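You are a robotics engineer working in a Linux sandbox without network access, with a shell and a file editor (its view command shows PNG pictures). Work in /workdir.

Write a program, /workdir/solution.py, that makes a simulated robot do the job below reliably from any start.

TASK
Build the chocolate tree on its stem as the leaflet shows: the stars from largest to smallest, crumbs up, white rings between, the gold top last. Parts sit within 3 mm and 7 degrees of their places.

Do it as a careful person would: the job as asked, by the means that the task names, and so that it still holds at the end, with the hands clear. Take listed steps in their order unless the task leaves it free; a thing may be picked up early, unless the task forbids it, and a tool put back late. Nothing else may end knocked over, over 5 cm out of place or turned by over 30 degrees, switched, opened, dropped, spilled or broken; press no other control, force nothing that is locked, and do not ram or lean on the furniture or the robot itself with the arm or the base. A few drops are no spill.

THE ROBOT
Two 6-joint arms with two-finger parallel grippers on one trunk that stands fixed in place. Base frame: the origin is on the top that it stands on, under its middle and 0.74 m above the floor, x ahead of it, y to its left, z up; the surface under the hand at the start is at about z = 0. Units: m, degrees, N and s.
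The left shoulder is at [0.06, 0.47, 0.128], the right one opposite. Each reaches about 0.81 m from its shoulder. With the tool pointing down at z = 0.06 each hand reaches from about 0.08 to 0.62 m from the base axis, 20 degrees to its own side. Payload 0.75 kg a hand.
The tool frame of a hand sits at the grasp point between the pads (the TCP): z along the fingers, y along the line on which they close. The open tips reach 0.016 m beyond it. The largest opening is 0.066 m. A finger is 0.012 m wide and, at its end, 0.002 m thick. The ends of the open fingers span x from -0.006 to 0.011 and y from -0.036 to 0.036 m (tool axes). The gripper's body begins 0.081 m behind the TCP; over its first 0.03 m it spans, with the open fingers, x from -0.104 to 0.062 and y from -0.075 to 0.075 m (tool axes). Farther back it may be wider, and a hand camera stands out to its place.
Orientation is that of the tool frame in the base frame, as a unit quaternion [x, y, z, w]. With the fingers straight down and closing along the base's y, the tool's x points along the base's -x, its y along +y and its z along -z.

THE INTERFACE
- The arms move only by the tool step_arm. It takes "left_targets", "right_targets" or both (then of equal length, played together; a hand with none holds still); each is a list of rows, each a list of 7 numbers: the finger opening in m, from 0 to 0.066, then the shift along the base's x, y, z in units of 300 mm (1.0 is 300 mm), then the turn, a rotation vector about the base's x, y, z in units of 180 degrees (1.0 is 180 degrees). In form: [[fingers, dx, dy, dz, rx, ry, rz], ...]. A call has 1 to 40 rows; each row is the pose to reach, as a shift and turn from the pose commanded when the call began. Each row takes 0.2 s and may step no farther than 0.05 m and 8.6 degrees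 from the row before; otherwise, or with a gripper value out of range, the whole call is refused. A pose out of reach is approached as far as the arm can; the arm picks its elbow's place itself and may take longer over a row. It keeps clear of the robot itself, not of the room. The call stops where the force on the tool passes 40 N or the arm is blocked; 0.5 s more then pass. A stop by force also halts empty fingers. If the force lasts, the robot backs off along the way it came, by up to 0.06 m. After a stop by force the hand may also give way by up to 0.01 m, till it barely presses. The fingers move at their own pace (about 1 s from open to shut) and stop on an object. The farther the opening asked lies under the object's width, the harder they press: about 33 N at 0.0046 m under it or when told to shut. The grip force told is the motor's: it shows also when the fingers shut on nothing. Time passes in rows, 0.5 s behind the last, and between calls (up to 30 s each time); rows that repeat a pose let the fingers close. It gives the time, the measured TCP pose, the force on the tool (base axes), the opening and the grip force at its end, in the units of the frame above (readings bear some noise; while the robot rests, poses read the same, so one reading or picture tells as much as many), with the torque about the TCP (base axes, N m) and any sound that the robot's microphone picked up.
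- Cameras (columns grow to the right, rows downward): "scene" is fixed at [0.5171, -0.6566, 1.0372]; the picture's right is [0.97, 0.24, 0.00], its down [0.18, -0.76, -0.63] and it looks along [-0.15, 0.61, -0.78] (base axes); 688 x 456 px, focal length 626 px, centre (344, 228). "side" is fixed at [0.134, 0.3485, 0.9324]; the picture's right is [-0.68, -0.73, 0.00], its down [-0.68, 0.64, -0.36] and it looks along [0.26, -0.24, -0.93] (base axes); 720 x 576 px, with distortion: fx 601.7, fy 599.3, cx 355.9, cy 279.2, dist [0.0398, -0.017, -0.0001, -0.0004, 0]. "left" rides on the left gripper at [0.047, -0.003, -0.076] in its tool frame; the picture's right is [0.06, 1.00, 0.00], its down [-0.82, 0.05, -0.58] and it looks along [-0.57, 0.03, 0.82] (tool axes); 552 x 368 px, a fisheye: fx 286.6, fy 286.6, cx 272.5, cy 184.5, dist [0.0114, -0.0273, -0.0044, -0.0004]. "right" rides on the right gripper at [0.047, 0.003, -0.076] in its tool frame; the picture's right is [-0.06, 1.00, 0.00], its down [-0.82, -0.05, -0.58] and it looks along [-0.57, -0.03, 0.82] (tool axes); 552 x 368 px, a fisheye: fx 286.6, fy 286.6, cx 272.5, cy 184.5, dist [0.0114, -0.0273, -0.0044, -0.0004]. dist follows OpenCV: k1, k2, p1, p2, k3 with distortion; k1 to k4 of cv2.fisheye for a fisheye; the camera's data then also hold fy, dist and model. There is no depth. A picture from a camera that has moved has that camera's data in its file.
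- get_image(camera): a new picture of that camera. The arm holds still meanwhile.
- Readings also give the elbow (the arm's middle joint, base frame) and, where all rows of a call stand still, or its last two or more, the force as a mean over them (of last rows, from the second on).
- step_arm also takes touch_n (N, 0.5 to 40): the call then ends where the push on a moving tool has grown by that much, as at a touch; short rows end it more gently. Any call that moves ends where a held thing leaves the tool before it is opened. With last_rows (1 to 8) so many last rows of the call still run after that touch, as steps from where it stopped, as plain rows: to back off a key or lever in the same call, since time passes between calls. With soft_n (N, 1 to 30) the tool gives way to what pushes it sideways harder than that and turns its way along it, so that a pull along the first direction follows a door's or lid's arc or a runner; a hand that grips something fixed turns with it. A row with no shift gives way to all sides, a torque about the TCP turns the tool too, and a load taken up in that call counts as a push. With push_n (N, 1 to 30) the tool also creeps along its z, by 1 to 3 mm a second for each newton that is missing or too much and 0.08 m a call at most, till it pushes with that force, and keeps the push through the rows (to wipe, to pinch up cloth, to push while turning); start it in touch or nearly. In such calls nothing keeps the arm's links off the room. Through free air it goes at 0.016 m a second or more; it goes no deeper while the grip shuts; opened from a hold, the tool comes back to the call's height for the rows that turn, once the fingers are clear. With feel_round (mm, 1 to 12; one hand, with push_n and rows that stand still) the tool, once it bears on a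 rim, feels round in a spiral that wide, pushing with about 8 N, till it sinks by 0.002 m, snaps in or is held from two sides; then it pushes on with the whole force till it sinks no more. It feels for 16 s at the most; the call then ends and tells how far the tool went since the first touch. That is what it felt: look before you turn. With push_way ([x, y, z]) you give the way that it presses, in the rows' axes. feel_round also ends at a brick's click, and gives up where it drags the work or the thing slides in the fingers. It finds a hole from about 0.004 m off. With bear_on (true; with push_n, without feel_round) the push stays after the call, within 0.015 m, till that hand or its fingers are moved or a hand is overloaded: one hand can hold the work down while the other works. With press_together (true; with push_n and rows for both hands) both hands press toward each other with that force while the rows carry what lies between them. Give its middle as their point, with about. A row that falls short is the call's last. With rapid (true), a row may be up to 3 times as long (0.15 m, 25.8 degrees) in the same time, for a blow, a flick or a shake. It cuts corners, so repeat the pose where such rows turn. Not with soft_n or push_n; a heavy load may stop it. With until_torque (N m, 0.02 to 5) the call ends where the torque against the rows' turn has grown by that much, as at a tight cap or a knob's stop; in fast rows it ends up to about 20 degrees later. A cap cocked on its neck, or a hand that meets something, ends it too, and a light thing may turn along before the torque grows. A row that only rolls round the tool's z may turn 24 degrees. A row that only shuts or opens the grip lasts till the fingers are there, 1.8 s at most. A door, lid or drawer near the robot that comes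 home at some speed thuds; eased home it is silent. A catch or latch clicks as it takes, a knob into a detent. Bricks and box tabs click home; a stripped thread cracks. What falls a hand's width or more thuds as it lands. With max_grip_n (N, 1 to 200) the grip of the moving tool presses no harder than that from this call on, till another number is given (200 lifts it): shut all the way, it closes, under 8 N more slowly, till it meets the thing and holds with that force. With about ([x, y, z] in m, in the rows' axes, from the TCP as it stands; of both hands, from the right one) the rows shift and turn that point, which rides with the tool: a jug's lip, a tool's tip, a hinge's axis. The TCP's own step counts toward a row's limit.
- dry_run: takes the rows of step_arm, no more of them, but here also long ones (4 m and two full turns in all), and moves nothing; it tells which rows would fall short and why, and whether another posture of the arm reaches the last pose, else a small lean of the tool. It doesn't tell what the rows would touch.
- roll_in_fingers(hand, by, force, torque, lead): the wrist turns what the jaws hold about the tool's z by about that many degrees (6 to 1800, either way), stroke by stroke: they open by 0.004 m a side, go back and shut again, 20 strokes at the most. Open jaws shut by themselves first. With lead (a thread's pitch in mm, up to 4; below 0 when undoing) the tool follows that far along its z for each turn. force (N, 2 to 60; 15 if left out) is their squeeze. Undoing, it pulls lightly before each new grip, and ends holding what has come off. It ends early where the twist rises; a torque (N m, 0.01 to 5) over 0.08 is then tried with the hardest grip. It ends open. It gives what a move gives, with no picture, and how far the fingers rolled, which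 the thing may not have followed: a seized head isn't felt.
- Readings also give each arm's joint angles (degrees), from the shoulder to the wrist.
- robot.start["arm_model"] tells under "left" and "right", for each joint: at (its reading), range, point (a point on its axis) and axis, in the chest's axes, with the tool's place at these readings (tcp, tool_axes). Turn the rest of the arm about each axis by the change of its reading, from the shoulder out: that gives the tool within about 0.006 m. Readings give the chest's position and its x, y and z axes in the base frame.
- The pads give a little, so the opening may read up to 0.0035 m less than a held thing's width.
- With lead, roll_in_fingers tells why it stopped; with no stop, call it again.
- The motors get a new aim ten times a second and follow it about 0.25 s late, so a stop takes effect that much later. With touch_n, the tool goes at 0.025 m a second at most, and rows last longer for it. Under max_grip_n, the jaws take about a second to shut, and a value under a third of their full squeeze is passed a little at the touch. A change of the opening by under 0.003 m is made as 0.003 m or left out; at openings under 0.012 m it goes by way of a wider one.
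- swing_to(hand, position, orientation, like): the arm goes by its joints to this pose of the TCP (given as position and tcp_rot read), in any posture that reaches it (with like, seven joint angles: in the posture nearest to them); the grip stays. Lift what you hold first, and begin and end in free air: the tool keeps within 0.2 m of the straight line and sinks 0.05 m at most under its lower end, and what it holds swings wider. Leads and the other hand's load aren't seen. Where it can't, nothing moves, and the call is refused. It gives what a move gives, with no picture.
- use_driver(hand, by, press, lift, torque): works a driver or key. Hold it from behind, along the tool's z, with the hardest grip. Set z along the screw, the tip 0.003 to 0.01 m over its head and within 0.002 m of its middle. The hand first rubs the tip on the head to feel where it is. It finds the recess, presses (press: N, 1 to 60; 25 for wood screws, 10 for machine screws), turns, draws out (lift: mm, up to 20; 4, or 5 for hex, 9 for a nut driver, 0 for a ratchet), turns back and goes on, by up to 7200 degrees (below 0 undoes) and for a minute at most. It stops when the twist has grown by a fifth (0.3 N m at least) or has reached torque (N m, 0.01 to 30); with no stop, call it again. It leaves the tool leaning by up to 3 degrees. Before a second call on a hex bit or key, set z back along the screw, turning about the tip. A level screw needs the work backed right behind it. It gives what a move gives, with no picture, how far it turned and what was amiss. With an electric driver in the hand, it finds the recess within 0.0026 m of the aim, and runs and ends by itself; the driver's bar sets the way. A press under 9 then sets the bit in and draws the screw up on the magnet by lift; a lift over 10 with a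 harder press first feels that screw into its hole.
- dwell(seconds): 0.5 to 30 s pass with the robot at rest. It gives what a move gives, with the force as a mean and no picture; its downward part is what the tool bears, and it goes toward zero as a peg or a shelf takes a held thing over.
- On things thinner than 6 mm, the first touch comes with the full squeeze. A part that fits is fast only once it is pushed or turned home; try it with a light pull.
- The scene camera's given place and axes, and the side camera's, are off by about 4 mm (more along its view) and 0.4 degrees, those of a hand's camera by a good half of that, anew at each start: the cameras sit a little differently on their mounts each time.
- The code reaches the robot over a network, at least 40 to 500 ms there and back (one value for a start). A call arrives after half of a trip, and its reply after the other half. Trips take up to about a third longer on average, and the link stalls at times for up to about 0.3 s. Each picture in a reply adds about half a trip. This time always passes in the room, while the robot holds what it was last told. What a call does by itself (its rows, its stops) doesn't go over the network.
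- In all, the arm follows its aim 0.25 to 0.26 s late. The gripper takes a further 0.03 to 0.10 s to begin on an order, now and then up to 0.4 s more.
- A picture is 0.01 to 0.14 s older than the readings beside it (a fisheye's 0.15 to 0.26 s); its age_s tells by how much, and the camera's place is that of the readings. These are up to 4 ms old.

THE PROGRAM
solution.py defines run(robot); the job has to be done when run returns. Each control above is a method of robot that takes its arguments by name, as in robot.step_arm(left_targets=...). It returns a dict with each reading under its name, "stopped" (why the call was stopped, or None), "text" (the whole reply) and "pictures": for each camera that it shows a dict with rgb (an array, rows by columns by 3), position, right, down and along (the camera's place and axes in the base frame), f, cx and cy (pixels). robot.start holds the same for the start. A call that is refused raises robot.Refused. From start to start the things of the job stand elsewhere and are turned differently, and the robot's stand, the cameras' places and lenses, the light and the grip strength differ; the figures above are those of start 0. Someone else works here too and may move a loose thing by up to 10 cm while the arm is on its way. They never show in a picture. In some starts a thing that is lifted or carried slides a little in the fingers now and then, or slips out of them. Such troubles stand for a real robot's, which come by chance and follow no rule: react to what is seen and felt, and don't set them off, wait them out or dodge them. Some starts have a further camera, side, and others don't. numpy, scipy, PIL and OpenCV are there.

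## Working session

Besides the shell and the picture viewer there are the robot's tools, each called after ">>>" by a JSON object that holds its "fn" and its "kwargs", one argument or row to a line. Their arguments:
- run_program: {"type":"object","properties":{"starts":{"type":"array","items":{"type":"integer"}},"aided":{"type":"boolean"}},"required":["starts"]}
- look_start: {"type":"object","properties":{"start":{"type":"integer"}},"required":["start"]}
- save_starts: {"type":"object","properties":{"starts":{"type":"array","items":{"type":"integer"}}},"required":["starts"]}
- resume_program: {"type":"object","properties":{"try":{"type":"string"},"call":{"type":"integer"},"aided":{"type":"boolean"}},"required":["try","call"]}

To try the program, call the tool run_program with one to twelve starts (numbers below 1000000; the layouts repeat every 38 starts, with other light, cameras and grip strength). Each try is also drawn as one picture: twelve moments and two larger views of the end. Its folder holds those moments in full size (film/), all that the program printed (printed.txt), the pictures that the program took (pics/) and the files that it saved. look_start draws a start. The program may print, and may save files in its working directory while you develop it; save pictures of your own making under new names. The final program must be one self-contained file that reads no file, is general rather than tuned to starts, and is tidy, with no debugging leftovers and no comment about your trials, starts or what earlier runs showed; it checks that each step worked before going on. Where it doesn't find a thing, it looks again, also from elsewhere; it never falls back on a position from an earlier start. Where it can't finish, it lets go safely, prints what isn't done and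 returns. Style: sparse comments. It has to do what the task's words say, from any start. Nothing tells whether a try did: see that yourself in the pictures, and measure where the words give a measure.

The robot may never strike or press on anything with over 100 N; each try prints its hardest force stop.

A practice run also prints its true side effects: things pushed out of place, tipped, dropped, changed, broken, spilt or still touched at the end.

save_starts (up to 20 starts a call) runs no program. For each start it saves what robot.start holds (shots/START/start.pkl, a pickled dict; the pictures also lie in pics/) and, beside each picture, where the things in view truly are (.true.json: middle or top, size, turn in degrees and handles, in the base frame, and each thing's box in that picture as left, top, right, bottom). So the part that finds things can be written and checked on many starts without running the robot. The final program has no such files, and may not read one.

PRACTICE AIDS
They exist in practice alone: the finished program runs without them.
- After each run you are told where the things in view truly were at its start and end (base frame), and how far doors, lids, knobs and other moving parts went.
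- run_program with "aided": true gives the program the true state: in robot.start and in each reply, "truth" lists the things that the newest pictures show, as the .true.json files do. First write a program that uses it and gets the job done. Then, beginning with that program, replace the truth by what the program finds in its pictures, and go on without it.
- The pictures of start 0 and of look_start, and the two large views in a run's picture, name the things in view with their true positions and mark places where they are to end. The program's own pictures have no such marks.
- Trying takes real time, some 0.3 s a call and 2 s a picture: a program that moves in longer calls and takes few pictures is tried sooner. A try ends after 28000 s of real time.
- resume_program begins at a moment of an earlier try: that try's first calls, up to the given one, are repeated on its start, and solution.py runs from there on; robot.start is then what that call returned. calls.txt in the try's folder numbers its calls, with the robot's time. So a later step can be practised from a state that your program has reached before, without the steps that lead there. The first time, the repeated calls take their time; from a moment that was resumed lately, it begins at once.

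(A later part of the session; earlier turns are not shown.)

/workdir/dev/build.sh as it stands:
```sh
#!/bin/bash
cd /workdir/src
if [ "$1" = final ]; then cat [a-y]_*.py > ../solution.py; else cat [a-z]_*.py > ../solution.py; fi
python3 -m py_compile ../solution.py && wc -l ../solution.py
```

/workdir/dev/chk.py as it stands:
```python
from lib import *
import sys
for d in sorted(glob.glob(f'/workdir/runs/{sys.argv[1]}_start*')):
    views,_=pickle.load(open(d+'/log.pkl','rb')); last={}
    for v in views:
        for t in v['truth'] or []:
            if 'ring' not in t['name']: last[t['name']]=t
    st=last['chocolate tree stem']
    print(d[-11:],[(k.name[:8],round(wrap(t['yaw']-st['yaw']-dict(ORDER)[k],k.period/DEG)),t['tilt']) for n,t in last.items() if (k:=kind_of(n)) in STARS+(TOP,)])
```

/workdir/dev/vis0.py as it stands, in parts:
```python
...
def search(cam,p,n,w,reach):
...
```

>>> {"fn": "run_program", "kwargs": {
  "starts": [100,101,102,103,104,105,106,107,108,109,110,111],
  "aided": true
}}

```text
start 100: the program ran to its end; ended at 1152 s after 517 calls; force stops 0; side effects: none; picture: runs/023_start100/film.png
truly, at the start (base frame, m): chocolate tree stem middle [0.334, 0.131, 0.073], turned -69.0 degrees; largest chocolate star middle [0.247, 0.299, 0.006], turned -93.0 degrees; white chocolate ring middle [0.338, 0.273, 0.006], turned -76.0 degrees; large chocolate star middle [0.268, -0.025, 0.006], turned -176.0 degrees; white chocolate ring middle [0.356, -0.005, 0.006], turned -71.0 degrees; medium chocolate star middle [0.234, 0.456, 0.006], turned -61.0 degrees; white chocolate ring middle [0.392, 0.289, 0.006], turned 125.0 degrees; small chocolate star middle [0.264, -0.159, 0.006], turned -50.0 degrees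; white chocolate ring middle [0.381, -0.052, 0.006], turned -91.0 degrees; smallest chocolate star middle [0.485, 0.415, 0.006], turned -107.0 degrees; gold tree top middle [0.397, -0.163, 0.026], turned 11.0 degrees; tree leaflet middle [0.593, 0.085, 0.133], turned -102.0 degrees
truly, at the end (base frame, m): chocolate tree stem middle [0.334, 0.131, 0.073], turned -69.0 degrees; largest chocolate star middle [0.334, 0.131, 0.036], turned -129.0 degrees; white chocolate ring middle [0.333, 0.131, 0.07], turned -86.0 degrees; large chocolate star middle [0.333, 0.132, 0.059], turned -159.0 degrees; white chocolate ring middle [0.333, 0.132, 0.093], turned -80.0 degrees; medium chocolate star middle [0.334, 0.131, 0.081], turned -9.0 degrees; white chocolate ring middle [0.333, 0.131, 0.047], turned 79.0 degrees; small chocolate star middle [0.333, 0.132, 0.104], turned 23.0 degrees; white chocolate ring middle [0.333, 0.132, 0.116], turned -96.0 degrees; smallest chocolate star middle [0.334, 0.131, 0.127], turned 171.0 degrees; gold tree top middle [0.333, 0.131, 0.158], turned 111.0 degrees
stack 10 t 1151.6 troubles None

start 101: the program ran to its end; ended at 952 s after 461 calls; force stops 0; side effects: none; picture: runs/023_start101/film.png
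truly, at the start (base frame, m): chocolate tree stem middle [0.172, -0.001, 0.073], turned -80.0 degrees; largest chocolate star middle [0.18, 0.15, 0.006], turned -90.0 degrees; white chocolate ring middle [0.271, 0.138, 0.006], turned 55.0 degrees; large chocolate star middle [0.198, -0.168, 0.006], turned -75.0 degrees; white chocolate ring middle [0.316, -0.027, 0.006], turned -70.0 degrees; medium chocolate star middle [0.144, 0.311, 0.006], turned -94.0 degrees; white chocolate ring middle [0.286, 0.082, 0.006], turned -102.0 degrees; small chocolate star middle [0.083, -0.228, 0.006], turned -50.0 degrees; white chocolate ring middle [0.31, -0.099, 0.006], turned -65.0 degrees; smallest chocolate star middle [0.369, 0.26, 0.006], turned -22.0 degrees; gold tree top middle [0.207, -0.329, 0.026], turned -148.0 degrees; tree leaflet middle [0.503, -0.095, 0.133], turned -107.0 degrees
truly, at the end (base frame, m): chocolate tree stem middle [0.172, -0.001, 0.073], turned -80.0 degrees; largest chocolate star middle [0.172, -0.002, 0.036], turned -80.0 degrees; white chocolate ring middle [0.171, -0.001, 0.116], turned 53.0 degrees; large chocolate star middle [0.171, -0.002, 0.059], turned -51.0 degrees; white chocolate ring middle [0.171, -0.002, 0.047], turned -75.0 degrees; medium chocolate star middle [0.172, -0.002, 0.081], turned -20.0 degrees; white chocolate ring middle [0.171, -0.002, 0.07], turned -102.0 degrees; small chocolate star middle [0.172, -0.001, 0.104], turned 10.0 degrees; white chocolate ring middle [0.172, -0.002, 0.093], turned -80.0 degrees; smallest chocolate star middle [0.171, -0.001, 0.127], turned -140.0 degrees; gold tree top middle [0.171, -0.001, 0.158], turned -80.0 degrees; cereal bowl middle [0.56, 0.51, 0.034], turned -90.0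 degrees; tree leaflet middle [0.503, -0.095, 0.133], turned -107.0 degrees; pie dish middle [0.51, -0.53, 0.023], turned -90.0 degrees
stack 10 t 952.0 troubles None

start 102: the program ran to its end; ended at 1038 s after 529 calls; force stops 0; side effects: none; picture: runs/023_start102/film.png
truly, at the start (base frame, m): chocolate tree stem middle [0.276, -0.078, 0.073], turned -87.0 degrees; largest chocolate star middle [0.194, 0.088, 0.006], turned -100.0 degrees; white chocolate ring middle [0.397, 0.045, 0.006], turned -125.0 degrees; large chocolate star middle [0.288, -0.219, 0.006], turned -79.0 degrees; white chocolate ring middle [0.421, -0.111, 0.006], turned -109.0 degrees; medium chocolate star middle [0.239, 0.269, 0.006], turned -81.0 degrees; white chocolate ring middle [0.309, 0.114, 0.006], turned 145.0 degrees; small chocolate star middle [0.16, -0.208, 0.006], turned 24.0 degrees; white chocolate ring middle [0.419, -0.178, 0.006], turned -103.0 degrees; smallest chocolate star middle [0.354, 0.192, 0.006], turned -67.0 degrees; gold tree top middle [0.335, -0.31, 0.026], turned -12.0 degrees; tree leaflet middle [0.596, -0.066, 0.133], turned -102.0 degrees
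truly, at the end (base frame, m): chocolate tree stem middle [0.276, -0.078, 0.073], turned -88.0 degrees; largest chocolate star middle [0.275, -0.079, 0.036], turned -150.0 degrees; white chocolate ring middle [0.276, -0.079, 0.116], turned -152.0 degrees; large chocolate star middle [0.276, -0.079, 0.059], turned -57.0 degrees; white chocolate ring middle [0.275, -0.078, 0.047], turned -142.0 degrees; medium chocolate star middle [0.276, -0.078, 0.081], turned -148.0 degrees; white chocolate ring middle [0.276, -0.079, 0.093], turned 97.0 degrees; small chocolate star middle [0.276, -0.078, 0.104], turned 2.0 degrees; white chocolate ring middle [0.276, -0.079, 0.07], turned -171.0 degrees; smallest chocolate star middle [0.275, -0.079, 0.127], turned -28.0 degrees; gold tree top middle [0.275, -0.078, 0.158], turned 92.0 degrees
stack 10 t 1038.0 troubles None

start 103: the program ran to its end; ended at 1093 s after 558 calls; force stops 0; side effects: none; picture: runs/023_start103/film.png
truly, at the start (base frame, m): chocolate tree stem middle [0.327, 0.084, 0.073], turned 77.0 degrees; largest chocolate star middle [0.253, 0.247, 0.006], turned -78.0 degrees; white chocolate ring middle [0.355, 0.228, 0.006], turned -84.0 degrees; large chocolate star middle [0.156, -0.032, 0.006], turned -78.0 degrees; white chocolate ring middle [0.329, -0.074, 0.006], turned -105.0 degrees; medium chocolate star middle [0.26, 0.435, 0.006], turned -35.0 degrees; white chocolate ring middle [0.503, 0.248, 0.006], turned -67.0 degrees; small chocolate star middle [0.266, -0.213, 0.006], turned -26.0 degrees; white chocolate ring middle [0.393, -0.091, 0.006], turned -126.0 degrees; smallest chocolate star middle [0.48, 0.379, 0.006], turned -134.0 degrees; gold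 tree top middle [0.254, -0.093, 0.026], turned -106.0 degrees; tree leaflet middle [0.595, -0.046, 0.133], turned -72.0 degrees
truly, at the end (base frame, m): chocolate tree stem middle [0.327, 0.085, 0.073], turned 77.0 degrees; largest chocolate star middle [0.327, 0.085, 0.036], turned -102.0 degrees; white chocolate ring middle [0.327, 0.085, 0.047], turned -89.0 degrees; large chocolate star middle [0.327, 0.085, 0.059], turned -13.0 degrees; white chocolate ring middle [0.326, 0.085, 0.116], turned -69.0 degrees; medium chocolate star middle [0.327, 0.085, 0.081], turned -43.0 degrees; white chocolate ring middle [0.327, 0.085, 0.07], turned -151.0 degrees; small chocolate star middle [0.327, 0.085, 0.104], turned -73.0 degrees; white chocolate ring middle [0.327, 0.085, 0.093], turned -87.0 degrees; smallest chocolate star middle [0.326, 0.085, 0.127], turned 136.0 degrees; gold tree top middle [0.326, 0.085, 0.158], turned -103.0 degrees
stack 10 t 1093.2 troubles None

start 104: the program ran to its end; ended at 1110 s after 526 calls; force stops 0; side effects: none; picture: runs/023_start104/film.png
truly, at the start (base frame, m): chocolate tree stem middle [0.332, 0.092, 0.073], turned -87.0 degrees; largest chocolate star middle [0.165, 0.183, 0.006], turned -93.0 degrees; white chocolate ring middle [0.268, 0.219, 0.006], turned -56.0 degrees; large chocolate star middle [0.143, -0.011, 0.006], turned -113.0 degrees; white chocolate ring middle [0.4, -0.031, 0.006], turned 148.0 degrees; medium chocolate star middle [0.152, 0.341, 0.006], turned -27.0 degrees; white chocolate ring middle [0.399, 0.282, 0.006], turned -42.0 degrees; small chocolate star middle [0.305, -0.153, 0.006], turned 95.0 degrees; white chocolate ring middle [0.347,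 -0.021, 0.006], turned -106.0 degrees; smallest chocolate star middle [0.392, 0.433, 0.006], turned -27.0 degrees; gold tree top middle [0.411, -0.207, 0.026], turned -62.0 degrees; tree leaflet middle [0.602, 0.084, 0.133], turned -73.0 degrees
truly, at the end (base frame, m): chocolate tree stem middle [0.332, 0.092, 0.073], turned -87.0 degrees; largest chocolate star middle [0.331, 0.092, 0.036], turned -27.0 degrees; white chocolate ring middle [0.332, 0.092, 0.047], turned -63.0 degrees; large chocolate star middle [0.332, 0.092, 0.059], turned -57.0 degrees; white chocolate ring middle [0.332, 0.092, 0.116], turned -179.0 degrees; medium chocolate star middle [0.332, 0.092, 0.081], turned 34.0 degrees; white chocolate ring middle [0.332, 0.092, 0.07], turned -29.0 degrees; small chocolate star middle [0.332, 0.092, 0.104], turned -177.0 degrees; white chocolate ring middle [0.332, 0.092, 0.093], turned -113.0 degrees; smallest chocolate star middle [0.332, 0.092, 0.127], turned -27.0 degrees; gold tree top middle [0.331, 0.092, 0.158], turned -87.0 degrees
stack 10 t 1110.3 troubles None

start 105: the program ran to its end; ended at 1060 s after 559 calls; force stops 0; side effects: none; picture: runs/023_start105/film.png
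truly, at the start (base frame, m): chocolate tree stem middle [0.28, 0.12, 0.073], turned -93.0 degrees; largest chocolate star middle [0.219, 0.295, 0.006], turned -113.0 degrees; white chocolate ring middle [0.431, 0.229, 0.006], turned -121.0 degrees; large chocolate star middle [0.143, 0.031, 0.006], turned -92.0 degrees; white chocolate ring middle [0.426, 0.076, 0.006], turned -54.0 degrees; medium chocolate star middle [0.225, 0.489, 0.006], turned -68.0 degrees; white chocolate ring middle [0.34, 0.316, 0.006], turned -74.0 degrees; small chocolate star middle [0.099, -0.16, 0.006], turned -34.0 degrees; white chocolate ring middle [0.361, -0.066, 0.006], turned -111.0 degrees; smallest chocolate star middle [0.425, 0.449, 0.006], turned -171.0 degrees; gold tree top middle [0.24, -0.129, 0.026], turned -87.0 degrees; tree leaflet middle [0.606, 0.259, 0.133], turned -88.0 degrees
truly, at the end (base frame, m): chocolate tree stem middle [0.279, 0.121, 0.073], turned -93.0 degrees; largest chocolate star middle [0.28, 0.121, 0.036], turned -94.0 degrees; white chocolate ring middle [0.279, 0.122, 0.07], turned -114.0 degrees; large chocolate star middle [0.279, 0.122, 0.059], turned -64.0 degrees; white chocolate ring middle [0.279, 0.122, 0.093], turned -68.0 degrees; medium chocolate star middle [0.279, 0.122, 0.081], turned 147.0 degrees; white chocolate ring middle [0.279, 0.121, 0.047], turned -94.0 degrees; small chocolate star middle [0.279, 0.122, 0.104], turned -63.0 degrees; white chocolate ring middle [0.279, 0.122, 0.116], turned -127.0 degrees; smallest chocolate star middle [0.279, 0.121, 0.127], turned 87.0 degrees; gold tree top middle [0.279, 0.121, 0.158], turned -93.0 degrees; pie dish middle [0.56, -0.38, 0.023], turned -90.0 degrees; tree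 leaflet middle [0.606, 0.259, 0.133], turned -88.0 degrees
stack 10 t 1059.8 troubles ['the largest star is no longer in its place']

start 106: the program ran to its end; ended at 996 s after 445 calls; force stops 0; side effects: none; picture: runs/023_start106/film.png
truly, at the start (base frame, m): chocolate tree stem middle [0.226, 0.04, 0.073], turned -87.0 degrees; largest chocolate star middle [0.155, 0.201, 0.006], turned 15.0 degrees; white chocolate ring middle [0.308, 0.152, 0.006], turned -150.0 degrees; large chocolate star middle [0.173, -0.109, 0.006], turned 178.0 degrees; white chocolate ring middle [0.352, 0.031, 0.006], turned 127.0 degrees; medium chocolate star middle [0.19, 0.34, 0.006], turned 163.0 degrees; white chocolate ring middle [0.311, 0.226, 0.006], turned -98.0 degrees; small chocolate star middle [0.13, -0.221, 0.006], turned 113.0 degrees; white chocolate ring middle [0.228, -0.206, 0.006], turned -120.0 degrees; smallest chocolate star middle [0.299, 0.314, 0.006], turned 85.0 degrees; gold tree top middle [0.248, -0.307, 0.026], turned 139.0 degrees; tree leaflet middle [0.489, 0.045, 0.133], turned -88.0 degrees; pie dish middle [0.51, -0.48, 0.023], turned -90.0 degrees
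truly, at the end (base frame, m): chocolate tree stem middle [0.224, 0.036, 0.073], turned -87.0 degrees; largest chocolate star middle [0.224, 0.036, 0.036], turned -27.0 degrees; white chocolate ring middle [0.224, 0.036, 0.07], turned -139.0 degrees; large chocolate star middle [0.224, 0.036, 0.059], turned -177.0 degrees; white chocolate ring middle [0.224, 0.036, 0.116], turned -159.0 degrees; medium chocolate star middle [0.224, 0.036, 0.081], turned 33.0 degrees; white chocolate ring middle [0.224, 0.036, 0.047], turned -107.0 degrees; small chocolate star middle [0.224, 0.036, 0.104], turned 124.0 degrees; white chocolate ring middle [0.224, 0.036, 0.093], turned -90.0 degrees; smallest chocolate star middle [0.224, 0.036, 0.127], turned -26.0 degrees; gold tree top middle [0.224, 0.036, 0.158], turned -87.0 degrees; pie dish middle [0.51, -0.48, 0.023], turned -90.0 degrees; cereal bowl middle [0.56, 0.56, 0.034], turned -90.0 degrees
stack 10 t 995.5 troubles None

start 107: the program ran to its end; ended at 1168 s after 545 calls; force stops 0; side effects: none; picture: runs/023_start107/film.png
truly, at the start (base frame, m): chocolate tree stem middle [0.293, 0.041, 0.073], turned -82.0 degrees; largest chocolate star middle [0.136, 0.135, 0.006], turned -84.0 degrees; white chocolate ring middle [0.32, 0.159, 0.006], turned 145.0 degrees; large chocolate star middle [0.224, -0.111, 0.006], turned -97.0 degrees; white chocolate ring middle [0.364, -0.089, 0.006], turned -124.0 degrees; medium chocolate star middle [0.11, 0.32, 0.006], turned -89.0 degrees; white chocolate ring middle [0.285, 0.267, 0.006], turned -91.0 degrees; small chocolate star middle [0.143, -0.26, 0.006], turned -18.0 degrees; white chocolate ring middle [0.309, -0.1, 0.006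], turned 68.0 degrees; smallest chocolate star middle [0.304, 0.335, 0.006], turned -9.0 degrees; gold tree top middle [0.231, -0.264, 0.026], turned -103.0 degrees; tree leaflet middle [0.531, -0.035, 0.133], turned -85.0 degrees
truly, at the end (base frame, m): chocolate tree stem middle [0.293, 0.041, 0.073], turned -82.0 degrees; largest chocolate star middle [0.293, 0.041, 0.036], turned -142.0 degrees; white chocolate ring middle [0.293, 0.041, 0.07], turned -138.0 degrees; large chocolate star middle [0.293, 0.041, 0.059], turned -112.0 degrees; white chocolate ring middle [0.293, 0.041, 0.116], turned -106.0 degrees; medium chocolate star middle [0.293, 0.041, 0.081], turned 158.0 degrees; white chocolate ring middle [0.293, 0.041, 0.047], turned -39.0 degrees; small chocolate star middle [0.293, 0.042, 0.104], turned 9.0 degrees; white chocolate ring middle [0.293, 0.041, 0.093], turned 74.0 degrees; smallest chocolate star middle [0.293, 0.041, 0.127], turned -82.0 degrees; gold tree top middle [0.293, 0.041, 0.158], turned -82.0 degrees; pie dish middle [0.56, -0.48, 0.023], turned -90.0 degrees
stack 10 t 1168.0 troubles ['the white ring is no longer in its place']

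start 108: the program ran to its end; ended at 995 s after 489 calls; force stops 0; side effects: none; picture: runs/023_start108/film.png
truly, at the start (base frame, m): chocolate tree stem middle [0.234, 0.02, 0.073], turned -90.0 degrees; largest chocolate star middle [0.206, 0.176, 0.006], turned -103.0 degrees; white chocolate ring middle [0.362, 0.126, 0.006], turned -84.0 degrees; large chocolate star middle [0.214, -0.133, 0.006], turned -46.0 degrees; white chocolate ring middle [0.372, -0.097, 0.006], turned -61.0 degrees; medium chocolate star middle [0.153, 0.322, 0.006], turned -46.0 degrees; white chocolate ring middle [0.36, 0.205, 0.006], turned -92.0 degrees; small chocolate star middle [0.241, -0.279, 0.006], turned 164.0 degrees; white chocolate ring middle [0.312, -0.141, 0.006], turned -94.0 degrees; smallest chocolate star middle [0.306, 0.325, 0.006], turned -50.0 degrees; gold tree top middle [0.353, -0.237, 0.026], turned -56.0 degrees; tree leaflet middle [0.548, 0.001, 0.133], turned -95.0 degrees
truly, at the end (base frame, m): chocolate tree stem middle [0.234, 0.02, 0.073], turned -90.0 degrees; largest chocolate star middle [0.234, 0.02, 0.036], turned -149.0 degrees; white chocolate ring middle [0.234, 0.02, 0.07], turned -93.0 degrees; large chocolate star middle [0.234, 0.02, 0.059], turned -60.0 degrees; white chocolate ring middle [0.233, 0.02, 0.116], turned -32.0 degrees; medium chocolate star middle [0.234, 0.02, 0.081], turned 30.0 degrees; white chocolate ring middle [0.234, 0.02, 0.047], turned -55.0 degrees; small chocolate star middle [0.234, 0.02, 0.104], turned -59.0 degrees; white chocolate ring middle [0.234, 0.02, 0.093], turned 177.0 degrees; smallest chocolate star middle [0.233, 0.02, 0.127], turned -30.0 degrees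; gold tree top middle [0.234, 0.02, 0.158], turned -90.0 degrees; pie dish middle [0.56, -0.48, 0.023], turned -90.0 degrees
stack 10 t 994.6 troubles ['the white ring is no longer in its place']

start 109: the program ran to its end; ended at 1128 s after 583 calls; force stops 0; side effects: none; picture: runs/023_start109/film.png
truly, at the start (base frame, m): chocolate tree stem middle [0.221, 0.082, 0.073], turned -101.0 degrees; largest chocolate star middle [0.234, 0.247, 0.006], turned -90.0 degrees; white chocolate ring middle [0.375, 0.103, 0.006], turned 171.0 degrees; large chocolate star middle [0.175, -0.078, 0.006], turned -81.0 degrees; white chocolate ring middle [0.373, 0.034, 0.006], turned -64.0 degrees; medium chocolate star middle [0.227, 0.398, 0.006], turned -76.0 degrees; white chocolate ring middle [0.436, 0.236, 0.006], turned -73.0 degrees; small chocolate star middle [0.234, -0.242, 0.006], turned -45.0 degrees; white chocolate ring middle [0.418, -0.097, 0.006], turned -118.0 degrees; smallest chocolate star middle [0.413, 0.33, 0.006], turned 18.0 degrees; gold tree top middle [0.385, -0.178, 0.026], turned -99.0 degrees; tree leaflet middle [0.595, 0.116, 0.133], turned -92.0 degrees; pie dish middle [0.56, -0.43, 0.023], turned -90.0 degrees
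truly, at the end (base frame, m): chocolate tree stem middle [0.22, 0.082, 0.073], turned -101.0 degrees; largest chocolate star middle [0.22, 0.083, 0.036], turned -103.0 degrees; white chocolate ring middle [0.221, 0.083, 0.047], turned 163.0 degrees; large chocolate star middle [0.221, 0.083, 0.059], turned -71.0 degrees; white chocolate ring middle [0.221, 0.082, 0.093], turned -66.0 degrees; medium chocolate star middle [0.221, 0.083, 0.081], turned -101.0 degrees; white chocolate ring middle [0.221, 0.082, 0.07], turned -55.0 degrees; small chocolate star middle [0.221, 0.083, 0.104], turned -131.0 degrees; white chocolate ring middle [0.221, 0.082, 0.116], turned -60.0 degrees; smallest chocolate star middle [0.22, 0.083, 0.127], turned 18.0 degrees; gold tree top middle [0.221, 0.083, 0.158], turned -102.0 degrees; pie dish middle [0.56, -0.43, 0.023], turned -90.0 degrees
stack 10 t 1127.9 troubles ['the medium star is no longer in its place']

start 110: the program ran to its end; ended at 914 s after 475 calls; force stops 0; side effects: none; picture: runs/023_start110/film.png
truly, at the start (base frame, m): chocolate tree stem middle [0.259, 0.024, 0.073], turned -91.0 degrees; largest chocolate star middle [0.186, 0.186, 0.006], turned -107.0 degrees; white chocolate ring middle [0.37, 0.165, 0.006], turned -65.0 degrees; large chocolate star middle [0.286, -0.109, 0.006], turned -92.0 degrees; white chocolate ring middle [0.392, -0.018, 0.006], turned 161.0 degrees; medium chocolate star middle [0.215, 0.377, 0.006], turned -41.0 degrees; white chocolate ring middle [0.408, 0.255, 0.006], turned -116.0 degrees; small chocolate star middle [0.286, -0.299, 0.006], turned -24.0 degrees; white chocolate ring middle [0.306, -0.21, 0.006], turned -122.0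 degrees; smallest chocolate star middle [0.322, 0.245, 0.006], turned -60.0 degrees; gold tree top middle [0.391, -0.245, 0.026], turned -143.0 degrees; tree leaflet middle [0.585, 0.124, 0.133], turned -103.0 degrees
truly, at the end (base frame, m): chocolate tree stem middle [0.259, 0.024, 0.073], turned -91.0 degrees; largest chocolate star middle [0.259, 0.024, 0.036], turned -151.0 degrees; white chocolate ring middle [0.259, 0.024, 0.047], turned -132.0 degrees; large chocolate star middle [0.259, 0.024, 0.059], turned -61.0 degrees; white chocolate ring middle [0.259, 0.024, 0.116], turned -151.0 degrees; medium chocolate star middle [0.259, 0.025, 0.081], turned 148.0 degrees; white chocolate ring middle [0.259, 0.024, 0.07], turned -106.0 degrees; small chocolate star middle [0.259, 0.024, 0.104], turned -1.0 degrees; white chocolate ring middle [0.259, 0.025, 0.093], turned -94.0 degrees; smallest chocolate star middle [0.259, 0.024, 0.127], turned -91.0 degrees; gold tree top middle [0.259, 0.025, 0.158], turned -91.0 degrees
stack 10 t 914.4 troubles None

start 111: the program ran to its end; ended at 1093 s after 555 calls; force stops 0; side effects: none; picture: runs/023_start111/film.png
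truly, at the start (base frame, m): chocolate tree stem middle [0.127, -0.023, 0.073], turned -93.0 degrees; largest chocolate star middle [0.109, 0.142, 0.006], turned -154.0 degrees; white chocolate ring middle [0.246, 0.006, 0.006], turned -119.0 degrees; large chocolate star middle [0.123, -0.181, 0.006], turned -83.0 degrees; white chocolate ring middle [0.237, -0.14, 0.006], turned -100.0 degrees; medium chocolate star middle [0.114, 0.302, 0.006], turned -50.0 degrees; white chocolate ring middle [0.245, 0.064, 0.006], turned -114.0 degrees; small chocolate star middle [0.123, -0.333, 0.006], turned -25.0 degrees; white chocolate ring middle [0.288, -0.145, 0.006], turned -161.0 degrees; smallest chocolate star middle [0.22, 0.282, 0.006], turned -42.0 degrees; gold tree top middle [0.305, -0.232, 0.026], turned -32.0 degrees; tree leaflet middle [0.41, 0.125, 0.133], turned -94.0 degrees; pie dish middle [0.46, -0.53, 0.023], turned -90.0 degrees
truly, at the end (base frame, m): chocolate tree stem middle [0.127, -0.024, 0.073], turned -93.0 degrees; largest chocolate star middle [0.127, -0.024, 0.036], turned -153.0 degrees; white chocolate ring middle [0.127, -0.024, 0.07], turned -111.0 degrees; large chocolate star middle [0.127, -0.024, 0.059], turned -122.0 degrees; white chocolate ring middle [0.127, -0.024, 0.047], turned -17.0 degrees; medium chocolate star middle [0.127, -0.023, 0.081], turned 26.0 degrees; white chocolate ring middle [0.127, -0.024, 0.093], turned -127.0 degrees; small chocolate star middle [0.127, -0.024, 0.104], turned -63.0 degrees; white chocolate ring middle [0.127, -0.024, 0.116], turned -174.0 degrees; smallest chocolate star middle [0.127, -0.023, 0.127], turned -94.0 degrees; gold tree top middle [0.127, -0.023, 0.158], turned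 87.0 degrees; cereal bowl middle [0.51, 0.51, 0.034], turned -90.0 degrees; pie dish middle [0.46, -0.53, 0.023], turned -90.0 degrees; tree leaflet middle [0.41, 0.125, 0.133], turned -94.0 degrees
stack 10 t 1093.4 troubles None
```

```bash
cd /workdir/dev; cp -r ../src src_023; python3 t22.py 023; python3 chk.py 023 | tail -14; for s in 105 107 108 109; do echo == $s; grep -E -B3 -A0 "TROUBLE" ../runs/023_start$s/log.txt | cut -c1-150; done
```

```text
largest star 12 mean [-0.09 -0.09  1.72] sd [0.5  0.37 0.41]
white ring 48 mean [0.15 0.1  0.07] sd [0.56 0.38 0.42]
     023_start104 35 jump 3.4 [-0.24  0.38  0.03  0.33  1.  ]
     023_start107 94 jump 3.4 [-0.18  0.08 -0.01  0.11  4.  ]
large star 12 mean [ 0.12 -0.    1.33] sd [0.52 0.41 0.53]
     023_start107 52 jump 3.1 [ 0.15 -0.24  0.49  0.58  1.  ]
     023_start108 56 jump 3.1 [ 1.07 -0.51  0.68  0.22  1.  ]
medium star 12 mean [-0.1   0.05  1.17] sd [0.61 0.4  0.65]
     023_start105 76 jump 5.2 [ 1.37 -0.03 -0.05  0.22  1.  ]
small star 12 mean [0.21 0.12 0.24] sd [0.54 0.37 0.41]
smallest star 12 mean [ 0.28 -0.05  0.05] sd [0.34 0.53 0.42]
23_start100 [('largest ', 0, 0), ('large st', 0, 0), ('medium s', 0, 0), ('small st', 2, 0), ('smallest', 0, 0), ('gold top', 0, 0)]
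23_start101 [('largest ', 0, 0), ('large st', -1, 0), ('medium s', 0, 0), ('small st', 0, 0), ('smallest', 0, 0), ('gold top', 0, 0)]
23_start102 [('largest ', -2, 0), ('large st', 1, 0), ('medium s', 0, 0), ('small st', 0, 0), ('smallest', 0, 0), ('gold top', 0, 0)]
23_start103 [('largest ', 1, 0), ('large st', 0, 0), ('medium s', 0, 0), ('small st', 0, 0), ('smallest', -1, 0), ('gold top', 0, 0)]
23_start104 [('largest ', 0, 0), ('large st', 0, 0), ('medium s', 1, 0), ('small st', 0, 0), ('smallest', 0, 0), ('gold top', 0, 0)]
23_start105 [('largest ', -1, 0), ('large st', -1, 0), ('medium s', 0, 0), ('small st', 0, 0), ('smallest', 0, 0), ('gold top', 0, 0)]
23_start106 [('largest ', 0, 0), ('large st', 0, 0), ('medium s', 0, 0), ('small st', 1, 0), ('smallest', 1, 0), ('gold top', 0, 0)]
23_start107 [('largest ', 0, 0), ('large st', 0, 0), ('medium s', 0, 0), ('small st', 1, 0), ('smallest', 0, 0), ('gold top', 0, 0)]
23_start108 [('largest ', 1, 0), ('large st', 0, 0), ('medium s', 0, 0), ('small st', 1, 0), ('smallest', 0, 0), ('gold top', 0, 0)]
23_start109 [('largest ', -2, 0), ('large st', 0, 0), ('medium s', 0, 0), ('small st', 0, 0), ('smallest', -1, 0), ('gold top', -1, 0)]
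23_start110 [('largest ', 0, 0), ('large st', 0, 0), ('medium s', -1, 0), ('small st', 0, 0), ('smallest', 0, 0), ('gold top', 0, 0)]
23_start111 [('largest ', 0, 0), ('large st', 1, 0), ('medium s', -1, 0), ('small st', 0, 0), ('smallest', -1, 0), ('gold top', 0, 0)]
== 105
  196 TRUTH largest chocolate star [265. 320.   6.] -115.0 0
  198    settle [ 0.8  0.3  0.4 -0.2  0.2 -0. ]
  198    #21 take_hold c1 n304 s0.07 [ 1.1  2.5  5.6  0.1 -0.  -0.2]
  198 TROUBLE call 72 the largest star is no longer in its place
== 107
  471 TRUTH white chocolate ring [393. 226.   6.] 150.0 1
  477    settle [ 1.1 -0.5 -0.3 -0.  -0.3 -0.3]
  477    #60 take_hold c3 n96 s0.00 [-0.4  1.4  2.9  0.  -0.  -0. ]
  477 TROUBLE call 212 the white ring is no longer in its place
== 108
  276 TRUTH white chocolate ring [269. 178.   6.] -86.0 0
  276    settle [-0.6  0.7 -1.2 -0.  -0.1 -0.1]
  276    #32 take_hold c3 n95 s0.00 [-0.9  0.8  0.4 -0.   0.  -0. ]
  276 TROUBLE call 112 the white ring is no longer in its place
== 109
  477 TRUTH medium chocolate star [236. 317.   6.] -73.0 0
  479    settle [ 0.3  0.   1.1  0.1  0.  -0.3]
  479    #68 take_hold c1 n261 s0.04 [ 3.7  2.8  4.3 -0.  -0.  -0.6]
  479 TROUBLE call 246 the medium star is no longer in its place
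```

```bash
cd /workdir/runs; for d in 01[4-8]_* 02[1-3]_*; do [ -f $d/log.txt ] || continue; if grep -q "held thing left\|slipped out" $d/log.txt; then echo "$d mode=$(grep -c MODE $d/log.txt) n=$(grep 'TROUBLE' $d/log.txt | grep -c 'held thing left\|slipped out') $(grep -o 'stack [0-9]* t [0-9]*' $d/printed.txt)"; fi; done; ls -d 01[4-8]_* 02[1-3]_* | wc -l; grep -L "stack 10" 01[4-8]_*/printed.txt 02[1-3]_*/printed.txt
```

```text
015_start28 mode=0 n=16 stack 7 t 1826
015_start29 mode=0 n=3 stack 4 t 2697
015_start31 mode=0 n=1 stack 10 t 1208
015_start36 mode=0 n=1 stack 10 t 1202
016_start46 mode=0 n=1 stack 10 t 1187
016_start50 mode=0 n=1 stack 10 t 1188
017_start10 mode=1 n=3 stack 10 t 1580
017_start11 mode=1 n=3 stack 10 t 1204
017_start16 mode=1 n=4 stack 10 t 1605
017_start18 mode=1 n=3 stack 10 t 1520
017_start2 mode=1 n=3 stack 10 t 1337
017_start21 mode=1 n=4 stack 10 t 1699
017_start22 mode=1 n=3 stack 10 t 1364
017_start3 mode=1 n=4 stack 10 t 1341
017_start4 mode=1 n=3 stack 10 t 1567
017_start6 mode=1 n=3 stack 10 t 1457
017_start9 mode=1 n=4 stack 10 t 1556
018_start122 mode=0 n=3 stack 10 t 1391
021_start24 mode=1 n=1 stack 9 t 2098
021_start27 mode=1 n=1 stack 10 t 1683
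021_start29 mode=1 n=1 stack 10 t 1304
022_start24 mode=1 n=2 stack 10 t 1384
022_start27 mode=1 n=1 stack 10 t 1433
82
014_start19/printed.txt
015_start28/printed.txt
015_start29/printed.txt
021_start24/printed.txt
```

```bash
cd /workdir/runs; for d in 014_start19 015_start28 015_start29; do echo == $d; cat $d/printed.txt | cut -c1-300 | head -3; grep "TROUBLE" $d/log.txt | cut -c1-130 | head -12; done
```

```text
== 014_start19
Not on the stem: largest star, white ring, large star, white ring, medium star, white ring, small star, white ring, smallest star, gold top (the stem is no longer in its place).
stack 0 t 1212.7 troubles ['the largest star is no longer in its place', 'the stem is no longer in its place', 'the stem is no longer in its place', 'the stem is no longer in its place', 'the stem is no longer in its place', 'the stem is no longer in its place', 'the stem is no longer in its place',
  199 TROUBLE call 65 the largest star is no longer in its place
  304 TROUBLE call 110 the stem is no longer in its place
  380 TROUBLE call 141 the stem is no longer in its place
  456 TROUBLE call 172 the stem is no longer in its place
  536 TROUBLE call 204 the stem is no longer in its place
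  615 TROUBLE call 236 the stem is no longer in its place
  691 TROUBLE call 267 the stem is no longer in its place
  861 TROUBLE call 329 the stem is no longer in its place
  941 TROUBLE call 361 the stem is no longer in its place
 1020 TROUBLE call 393 the stem is no longer in its place
 1096 TROUBLE call 424 the stem is no longer in its place
 1172 TROUBLE call 455 the stem is no longer in its place
== 015_start28
While withdrawing, the white ring slipped out of the fingers.
While withdrawing, the white ring slipped out of the fingers.
While withdrawing, the white ring slipped out of the fingers.
  551 TROUBLE call 273 the white ring is no longer in its place
  889 TROUBLE call 437 the right arm stopped: stopped in row 1 (right hand): the force on the tool passed its limit at 40 N (the r
  958 TROUBLE call 468 the white ring slipped out of the fingers
 1026 TROUBLE call 499 the white ring slipped out of the fingers
 1097 TROUBLE call 530 the white ring slipped out of the fingers
 1166 TROUBLE call 561 the white ring slipped out of the fingers
 1234 TROUBLE call 592 the white ring slipped out of the fingers
 1302 TROUBLE call 623 the white ring slipped out of the fingers
 1373 TROUBLE call 654 the white ring slipped out of the fingers
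 1440 TROUBLE call 685 the white ring slipped out of the fingers
 1509 TROUBLE call 716 the white ring slipped out of the fingers
 1578 TROUBLE call 747 the white ring slipped out of the fingers
== 015_start29
Not on the stem: medium star, white ring, small star, white ring, smallest star, gold top.
stack 4 t 2697.0 troubles ['the left arm stopped: stopped in row 4 (left hand): the held thing lef', 'the left arm stopped: stopped in row 14 (left hand): the held thing le', 'the medium star slipped out of the fingers', 'the medium star is nowhere to be seen', 'the medium star is nowhere to be seen
  364 TROUBLE call 161 the left arm stopped: stopped in row 4 (left hand): the held thing left the tool; the commanded pose is now
  624 TROUBLE call 289 the left arm stopped: stopped in row 14 (left hand): the held thing left the tool; the commanded pose is no
  696 TROUBLE call 320 the medium star slipped out of the fingers
  875 TROUBLE call 387 the medium star is nowhere to be seen
 1050 TROUBLE call 453 the medium star is nowhere to be seen
 1224 TROUBLE call 519 the medium star is nowhere to be seen
 1397 TROUBLE call 585 the medium star is nowhere to be seen
 1571 TROUBLE call 651 the medium star is nowhere to be seen
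 1716 TROUBLE call 712 the medium star is out of reach
 1910 TROUBLE call 780 the medium star is nowhere to be seen
 2085 TROUBLE call 846 the medium star is nowhere to be seen
 2260 TROUBLE call 912 the medium star is nowhere to be seen
```

```bash
cd /workdir/runs; awk '$1>=560 && $1<=880' 015_start29/log.txt | cut -c1-170 | grep -v "^ *[0-9]* *#" | head -50
```

```text
  563    settle [-0.8  0.3  1.3 -0.3 -0.2 -0.1]
  563   part in tree [  -1.    -1.   155.6    0.2   -0.1 -140. ] F [ 0.6 -1.2  4.9]
  573    settle [-0.8 -0.5  1.1 -0.2 -0.1 -0.1]
  573   part in tree [  -0.7    0.5  154.9    0.1    0.1 -140.1] F [0.6 0.3 2.9]
  575    sink True 1 [-0.5 -0.7  1.8] F [ 0.4 -1.6  4.2]
  575   part in tree [  -1.     0.5  143.     0.3   -0.2 -140.2] F [ 0.4 -1.6  4.2]
  579    sink True 2 [-0.4 -0.4  2.9] F [ 0.  -0.8  4.5]
  579   part in tree [  -0.2    0.4  118.4    0.1    0.  -140.5] F [ 0.  -0.8  4.5]
  582    sink True 2 [-0.5  0.1  2.1] F [-0.4 -0.9  3.5]
  582   part in tree [   0.3    0.5   91.7   -0.     0.2 -140.6] F [-0.4 -0.9  3.5]
  587    sink True 3 [-0.4  0.4 -0.2] F [ 1.1 -1.3  4.7]
  587   part in tree [   0.3   -0.    65.     0.2   -0.1 -140.3] F [ 1.1 -1.3  4.7]
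  589    grip 0.044000000000000004 0.0445 0.2 [-0.5 -0.3 -0.3  0.1 -0.  -0.2]
  592 TRUTH white chocolate ring [279. 121.  70.] -48.0 0
  598  STACK True [('large star', np.float64(29.8)), ('white ring', np.float64(0.0))]
  598  INSPECT True 4 [ 0.   0.  63.6  0.   0.   0. ] tree [278.7 120.3  -1.4  -0.2  -0.2  87.2]
  598 PLAN call 276 medium star left 0.056 tilt -8 cost 2.1 [224.2 493. ] False 
  611    settle [ 0.4 -0.3 -0.1  0.  -0.2  0. ]
  612    grip 0.066 0.0659 0.0 [-0.3  0.  -0.1  0.   0.1  0. ]
  615    sink True 2 [-0.4 -0.2  0. ] F [ 1.2 -1.4  5.8]
  617    grip 0.0 0.0628 7.0 [-0.2  0.  -0.2 -0.   0.1 -0.1]
  619 TRUTH medium chocolate star [221. 490.  40.] -68.0 1
  619  held off nominal [ 0.7  0.1 -0.   0.2 -0.3 -0. ]
  624 STOPPED call 289 stopped in row 14 (left hand): the held thing left the tool; the commanded pose is now the measured one
  624 SOUND heard: thud
  624 TRUTH medium chocolate star [175. 412.  36.] -112.0 109
  624 TROUBLE call 289 the left arm stopped: stopped in row 14 (left hand): the held thing left the tool; the commanded pose is now the measured one
  628    grip 0.066 0.0659 0.0 [0. 0. 0. 0. 0. 0.]
  678 map [('gold top', [240.0, -132.0, 0.0, 91.0]), ('small star', [99.0, -163.0, 1.0, 27.0]), ('smallest star', [426.0, 454.0, -1.0, 8.0]), ('white ring', [431.0, 232.0
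  696 TROUBLE call 320 the medium star slipped out of the fingers
  699    grip 0.066 0.0659 0.1 [-1.  -0.6 -2.2  0.2  0.4  0. ]
  702    grip 0.066 0.0659 0.1 [ 0.1 -0.1  0.1 -0.2 -0.  -0. ]
  704    grip 0.066 0.0659 0.0 [ 0.   0.1 -0.1  0.  -0.   0. ]
  754 map [('gold top', [239.0, -128.0, 1.0, 93.0]), ('small star', [98.0, -160.0, 0.0, 26.0]), ('white ring', [361.0, -66.0, -0.0, -0.0]), ('smallest star', [425.0, 454.
  845 map [('gold top', [239.0, -128.0, 1.0, 93.0]), ('small star', [98.0, -160.0, 0.0, 26.0]), ('white ring', [361.0, -66.0, -0.0, -0.0]), ('white ring', [430.0, 235.0, 
  875  STACK False [('white ring', np.float64(0.0)), ('medium star', np.float64(-0.0))]
  875  INSPECT False 4 [ 0.   0.  63.6  0.   0.   0. ] tree [278.6 119.8  -0.9  -0.2  -0.1  87.3]
  875 TROUBLE call 387 the medium star is nowhere to be seen
  878    grip 0.066 0.0659 0.1 [ 0.1 -0.1  0.3  0.   0.   0. ]
```

View /workdir/runs/015_start29/film.png

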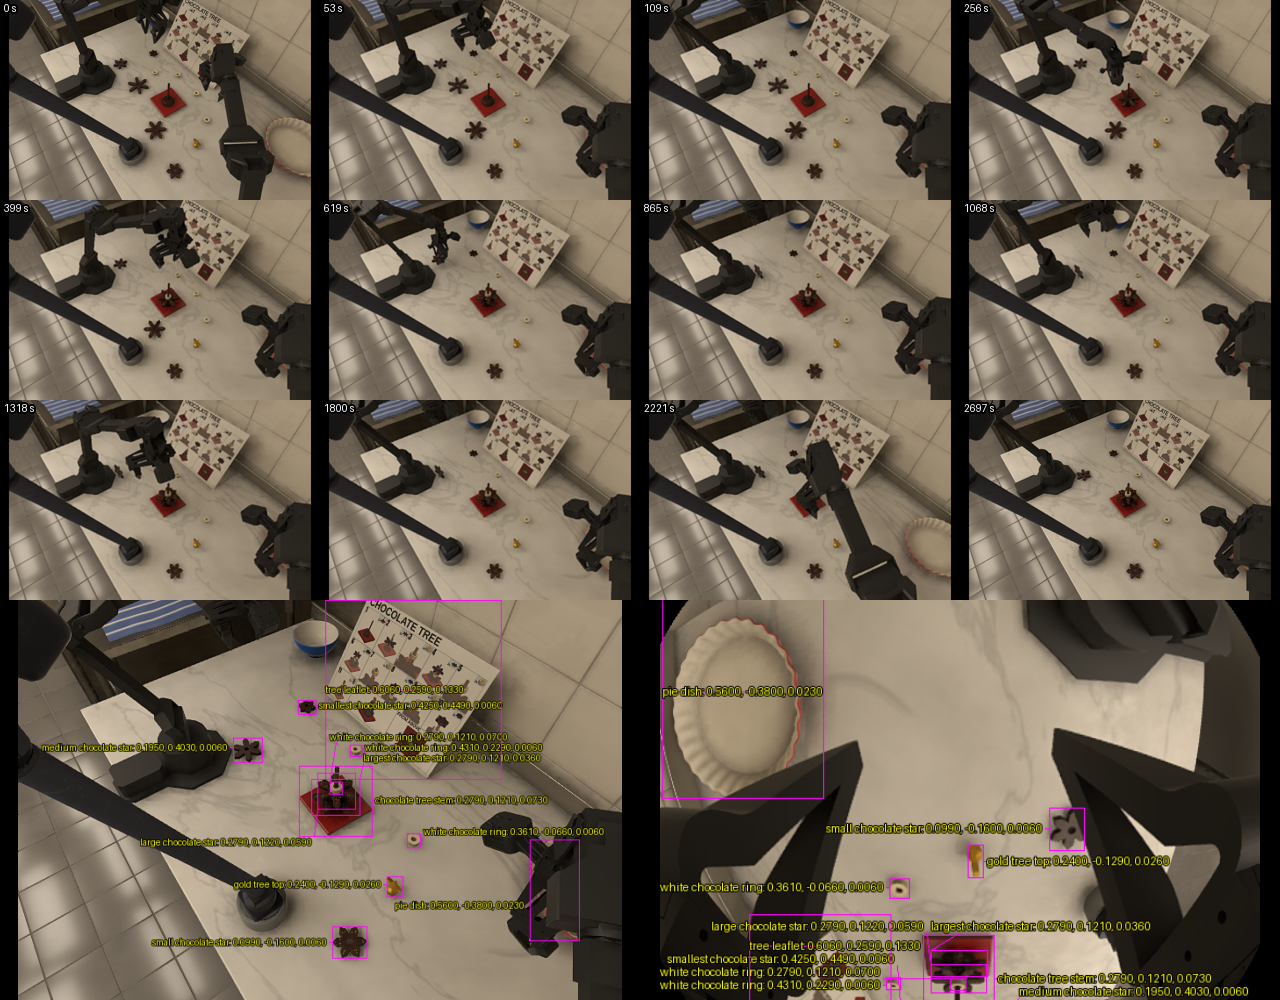

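```bash
cd /workdir/dev; ./build.sh final; cd ..; awk 'length>120' solution.py | wc -l; python3 -m pyflakes solution.py 2>&1 | head; python3 - <<'EOF'
import ast,re,collections
s=open('/workdir/solution.py').read(); t=ast.parse(s)
words=collections.Counter(re.findall(r'[A-Za-z_]\w*',s))
defs=set()
for n in ast.walk(t):
    if isinstance(n,(ast.FunctionDef,ast.ClassDef)): defs.add(n.name)
    if isinstance(n,ast.Name) and isinstance(n.ctx,ast.Store): defs.add(n.id)
    if isinstance(n,ast.Attribute) and isinstance(n.ctx,ast.Store): defs.add(n.attr)
    if isinstance(n,ast.arg): defs.add(n.arg)
print('used once:',[d for d in defs if words[d]<2])
print([l for l in s.split('\n') if re.search(r'open\(|pickle|truth|print\(',l)])
print(sum('#' in l for l in s.split('\n')),'comment lines of',s.count('\n'))
EOF
md5sum solution.py; cat dev/crumbs.py; ls runs/019_start154 runs/019_start154/pics | head -30; tail -12 runs/019_start154/calls.txt
```

```text
1467 ../solution.py
0
python3.13: No module named pyflakes
used once: ['run']
["                print(f'While withdrawing, {trouble}.')", "        print('Not on the stem:', ', '.join(left) + (f' ({trouble}).' if trouble else '.'))", "        print(f'Not straight: the {part.kind.name} is turned by {error / DEG:.0f} degrees.')"]
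36 comment lines of 1467
7052b7305f70442e065416798683d7b4  solution.py
"""Contact sheet of the hand camera's view after each star went on (from the debug log)."""
from lib import *
import sys
runs=sorted(glob.glob(f'/workdir/runs/{sys.argv[1]}_start*')); rows=[]
for d in runs:
    views,fits=runlog(d.split('/')[-1]); meas=sorted({f[0] for f in fits if f[1]=='see_stack'}); row={}
    for n in meas:
        v=views[n]; k=len(v['stack'])
        if k%2==0 and k<10:
            view=getview(v); c=view.project(apply(v['tree'],np.array([0,0,.04+.0114*k])))
            im=overlay(view,[],scale=1,crop=(c,(90,85,80,70,65)[k//2]),text=''); im=cv2.resize(im,(200,200),interpolation=cv2.INTER_CUBIC)
            im=np.uint8(255*(im/255.)**.6); cv2.putText(im,d[-3:]+'/%d'%k,(2,14),0,.5,(0,255,255),1); row[k]=im
    rows.append(np.hstack([row.get(k,np.zeros((200,200,3),np.uint8)) for k in range(0,10,2)]))
while len(rows)%2: rows.append(rows[0]*0)
h=len(rows)//2
cv2.imwrite('v.jpg',np.hstack([np.vstack(rows[:h]),np.vstack(rows[h:])]),[1,92])
runs/019_start154:
calls.txt
film
film.png
pics
printed.txt
solution.py

runs/019_start154/pics:
000_left.json
000_left.png
000_right.json
000_right.png
000_scene.json
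000_scene.png
000_side.json
000_side.png
007_right.json
007_right.png
011_right.json
011_right.png
015_right.json
015_right.png
022_left.json
022_left.png
026_left.json
026_left.png
030_left.json
030_left.png
034_left.json
437 848.5 s get_image
438 850.9 s step_arm
439 852.3 s step_arm
440 856.1 s step_arm
441 858.9 s step_arm
442 859.0 s get_image
443 861.0 s step_arm
444 862.0 s step_arm
445 863.8 s step_arm
446 864.8 s step_arm
447 868.9 s step_arm
448 871.5 s step_arm
```

```bash
cp /workdir/solution.py /workdir/dev/final_024.py
```

```text
(no output)
```

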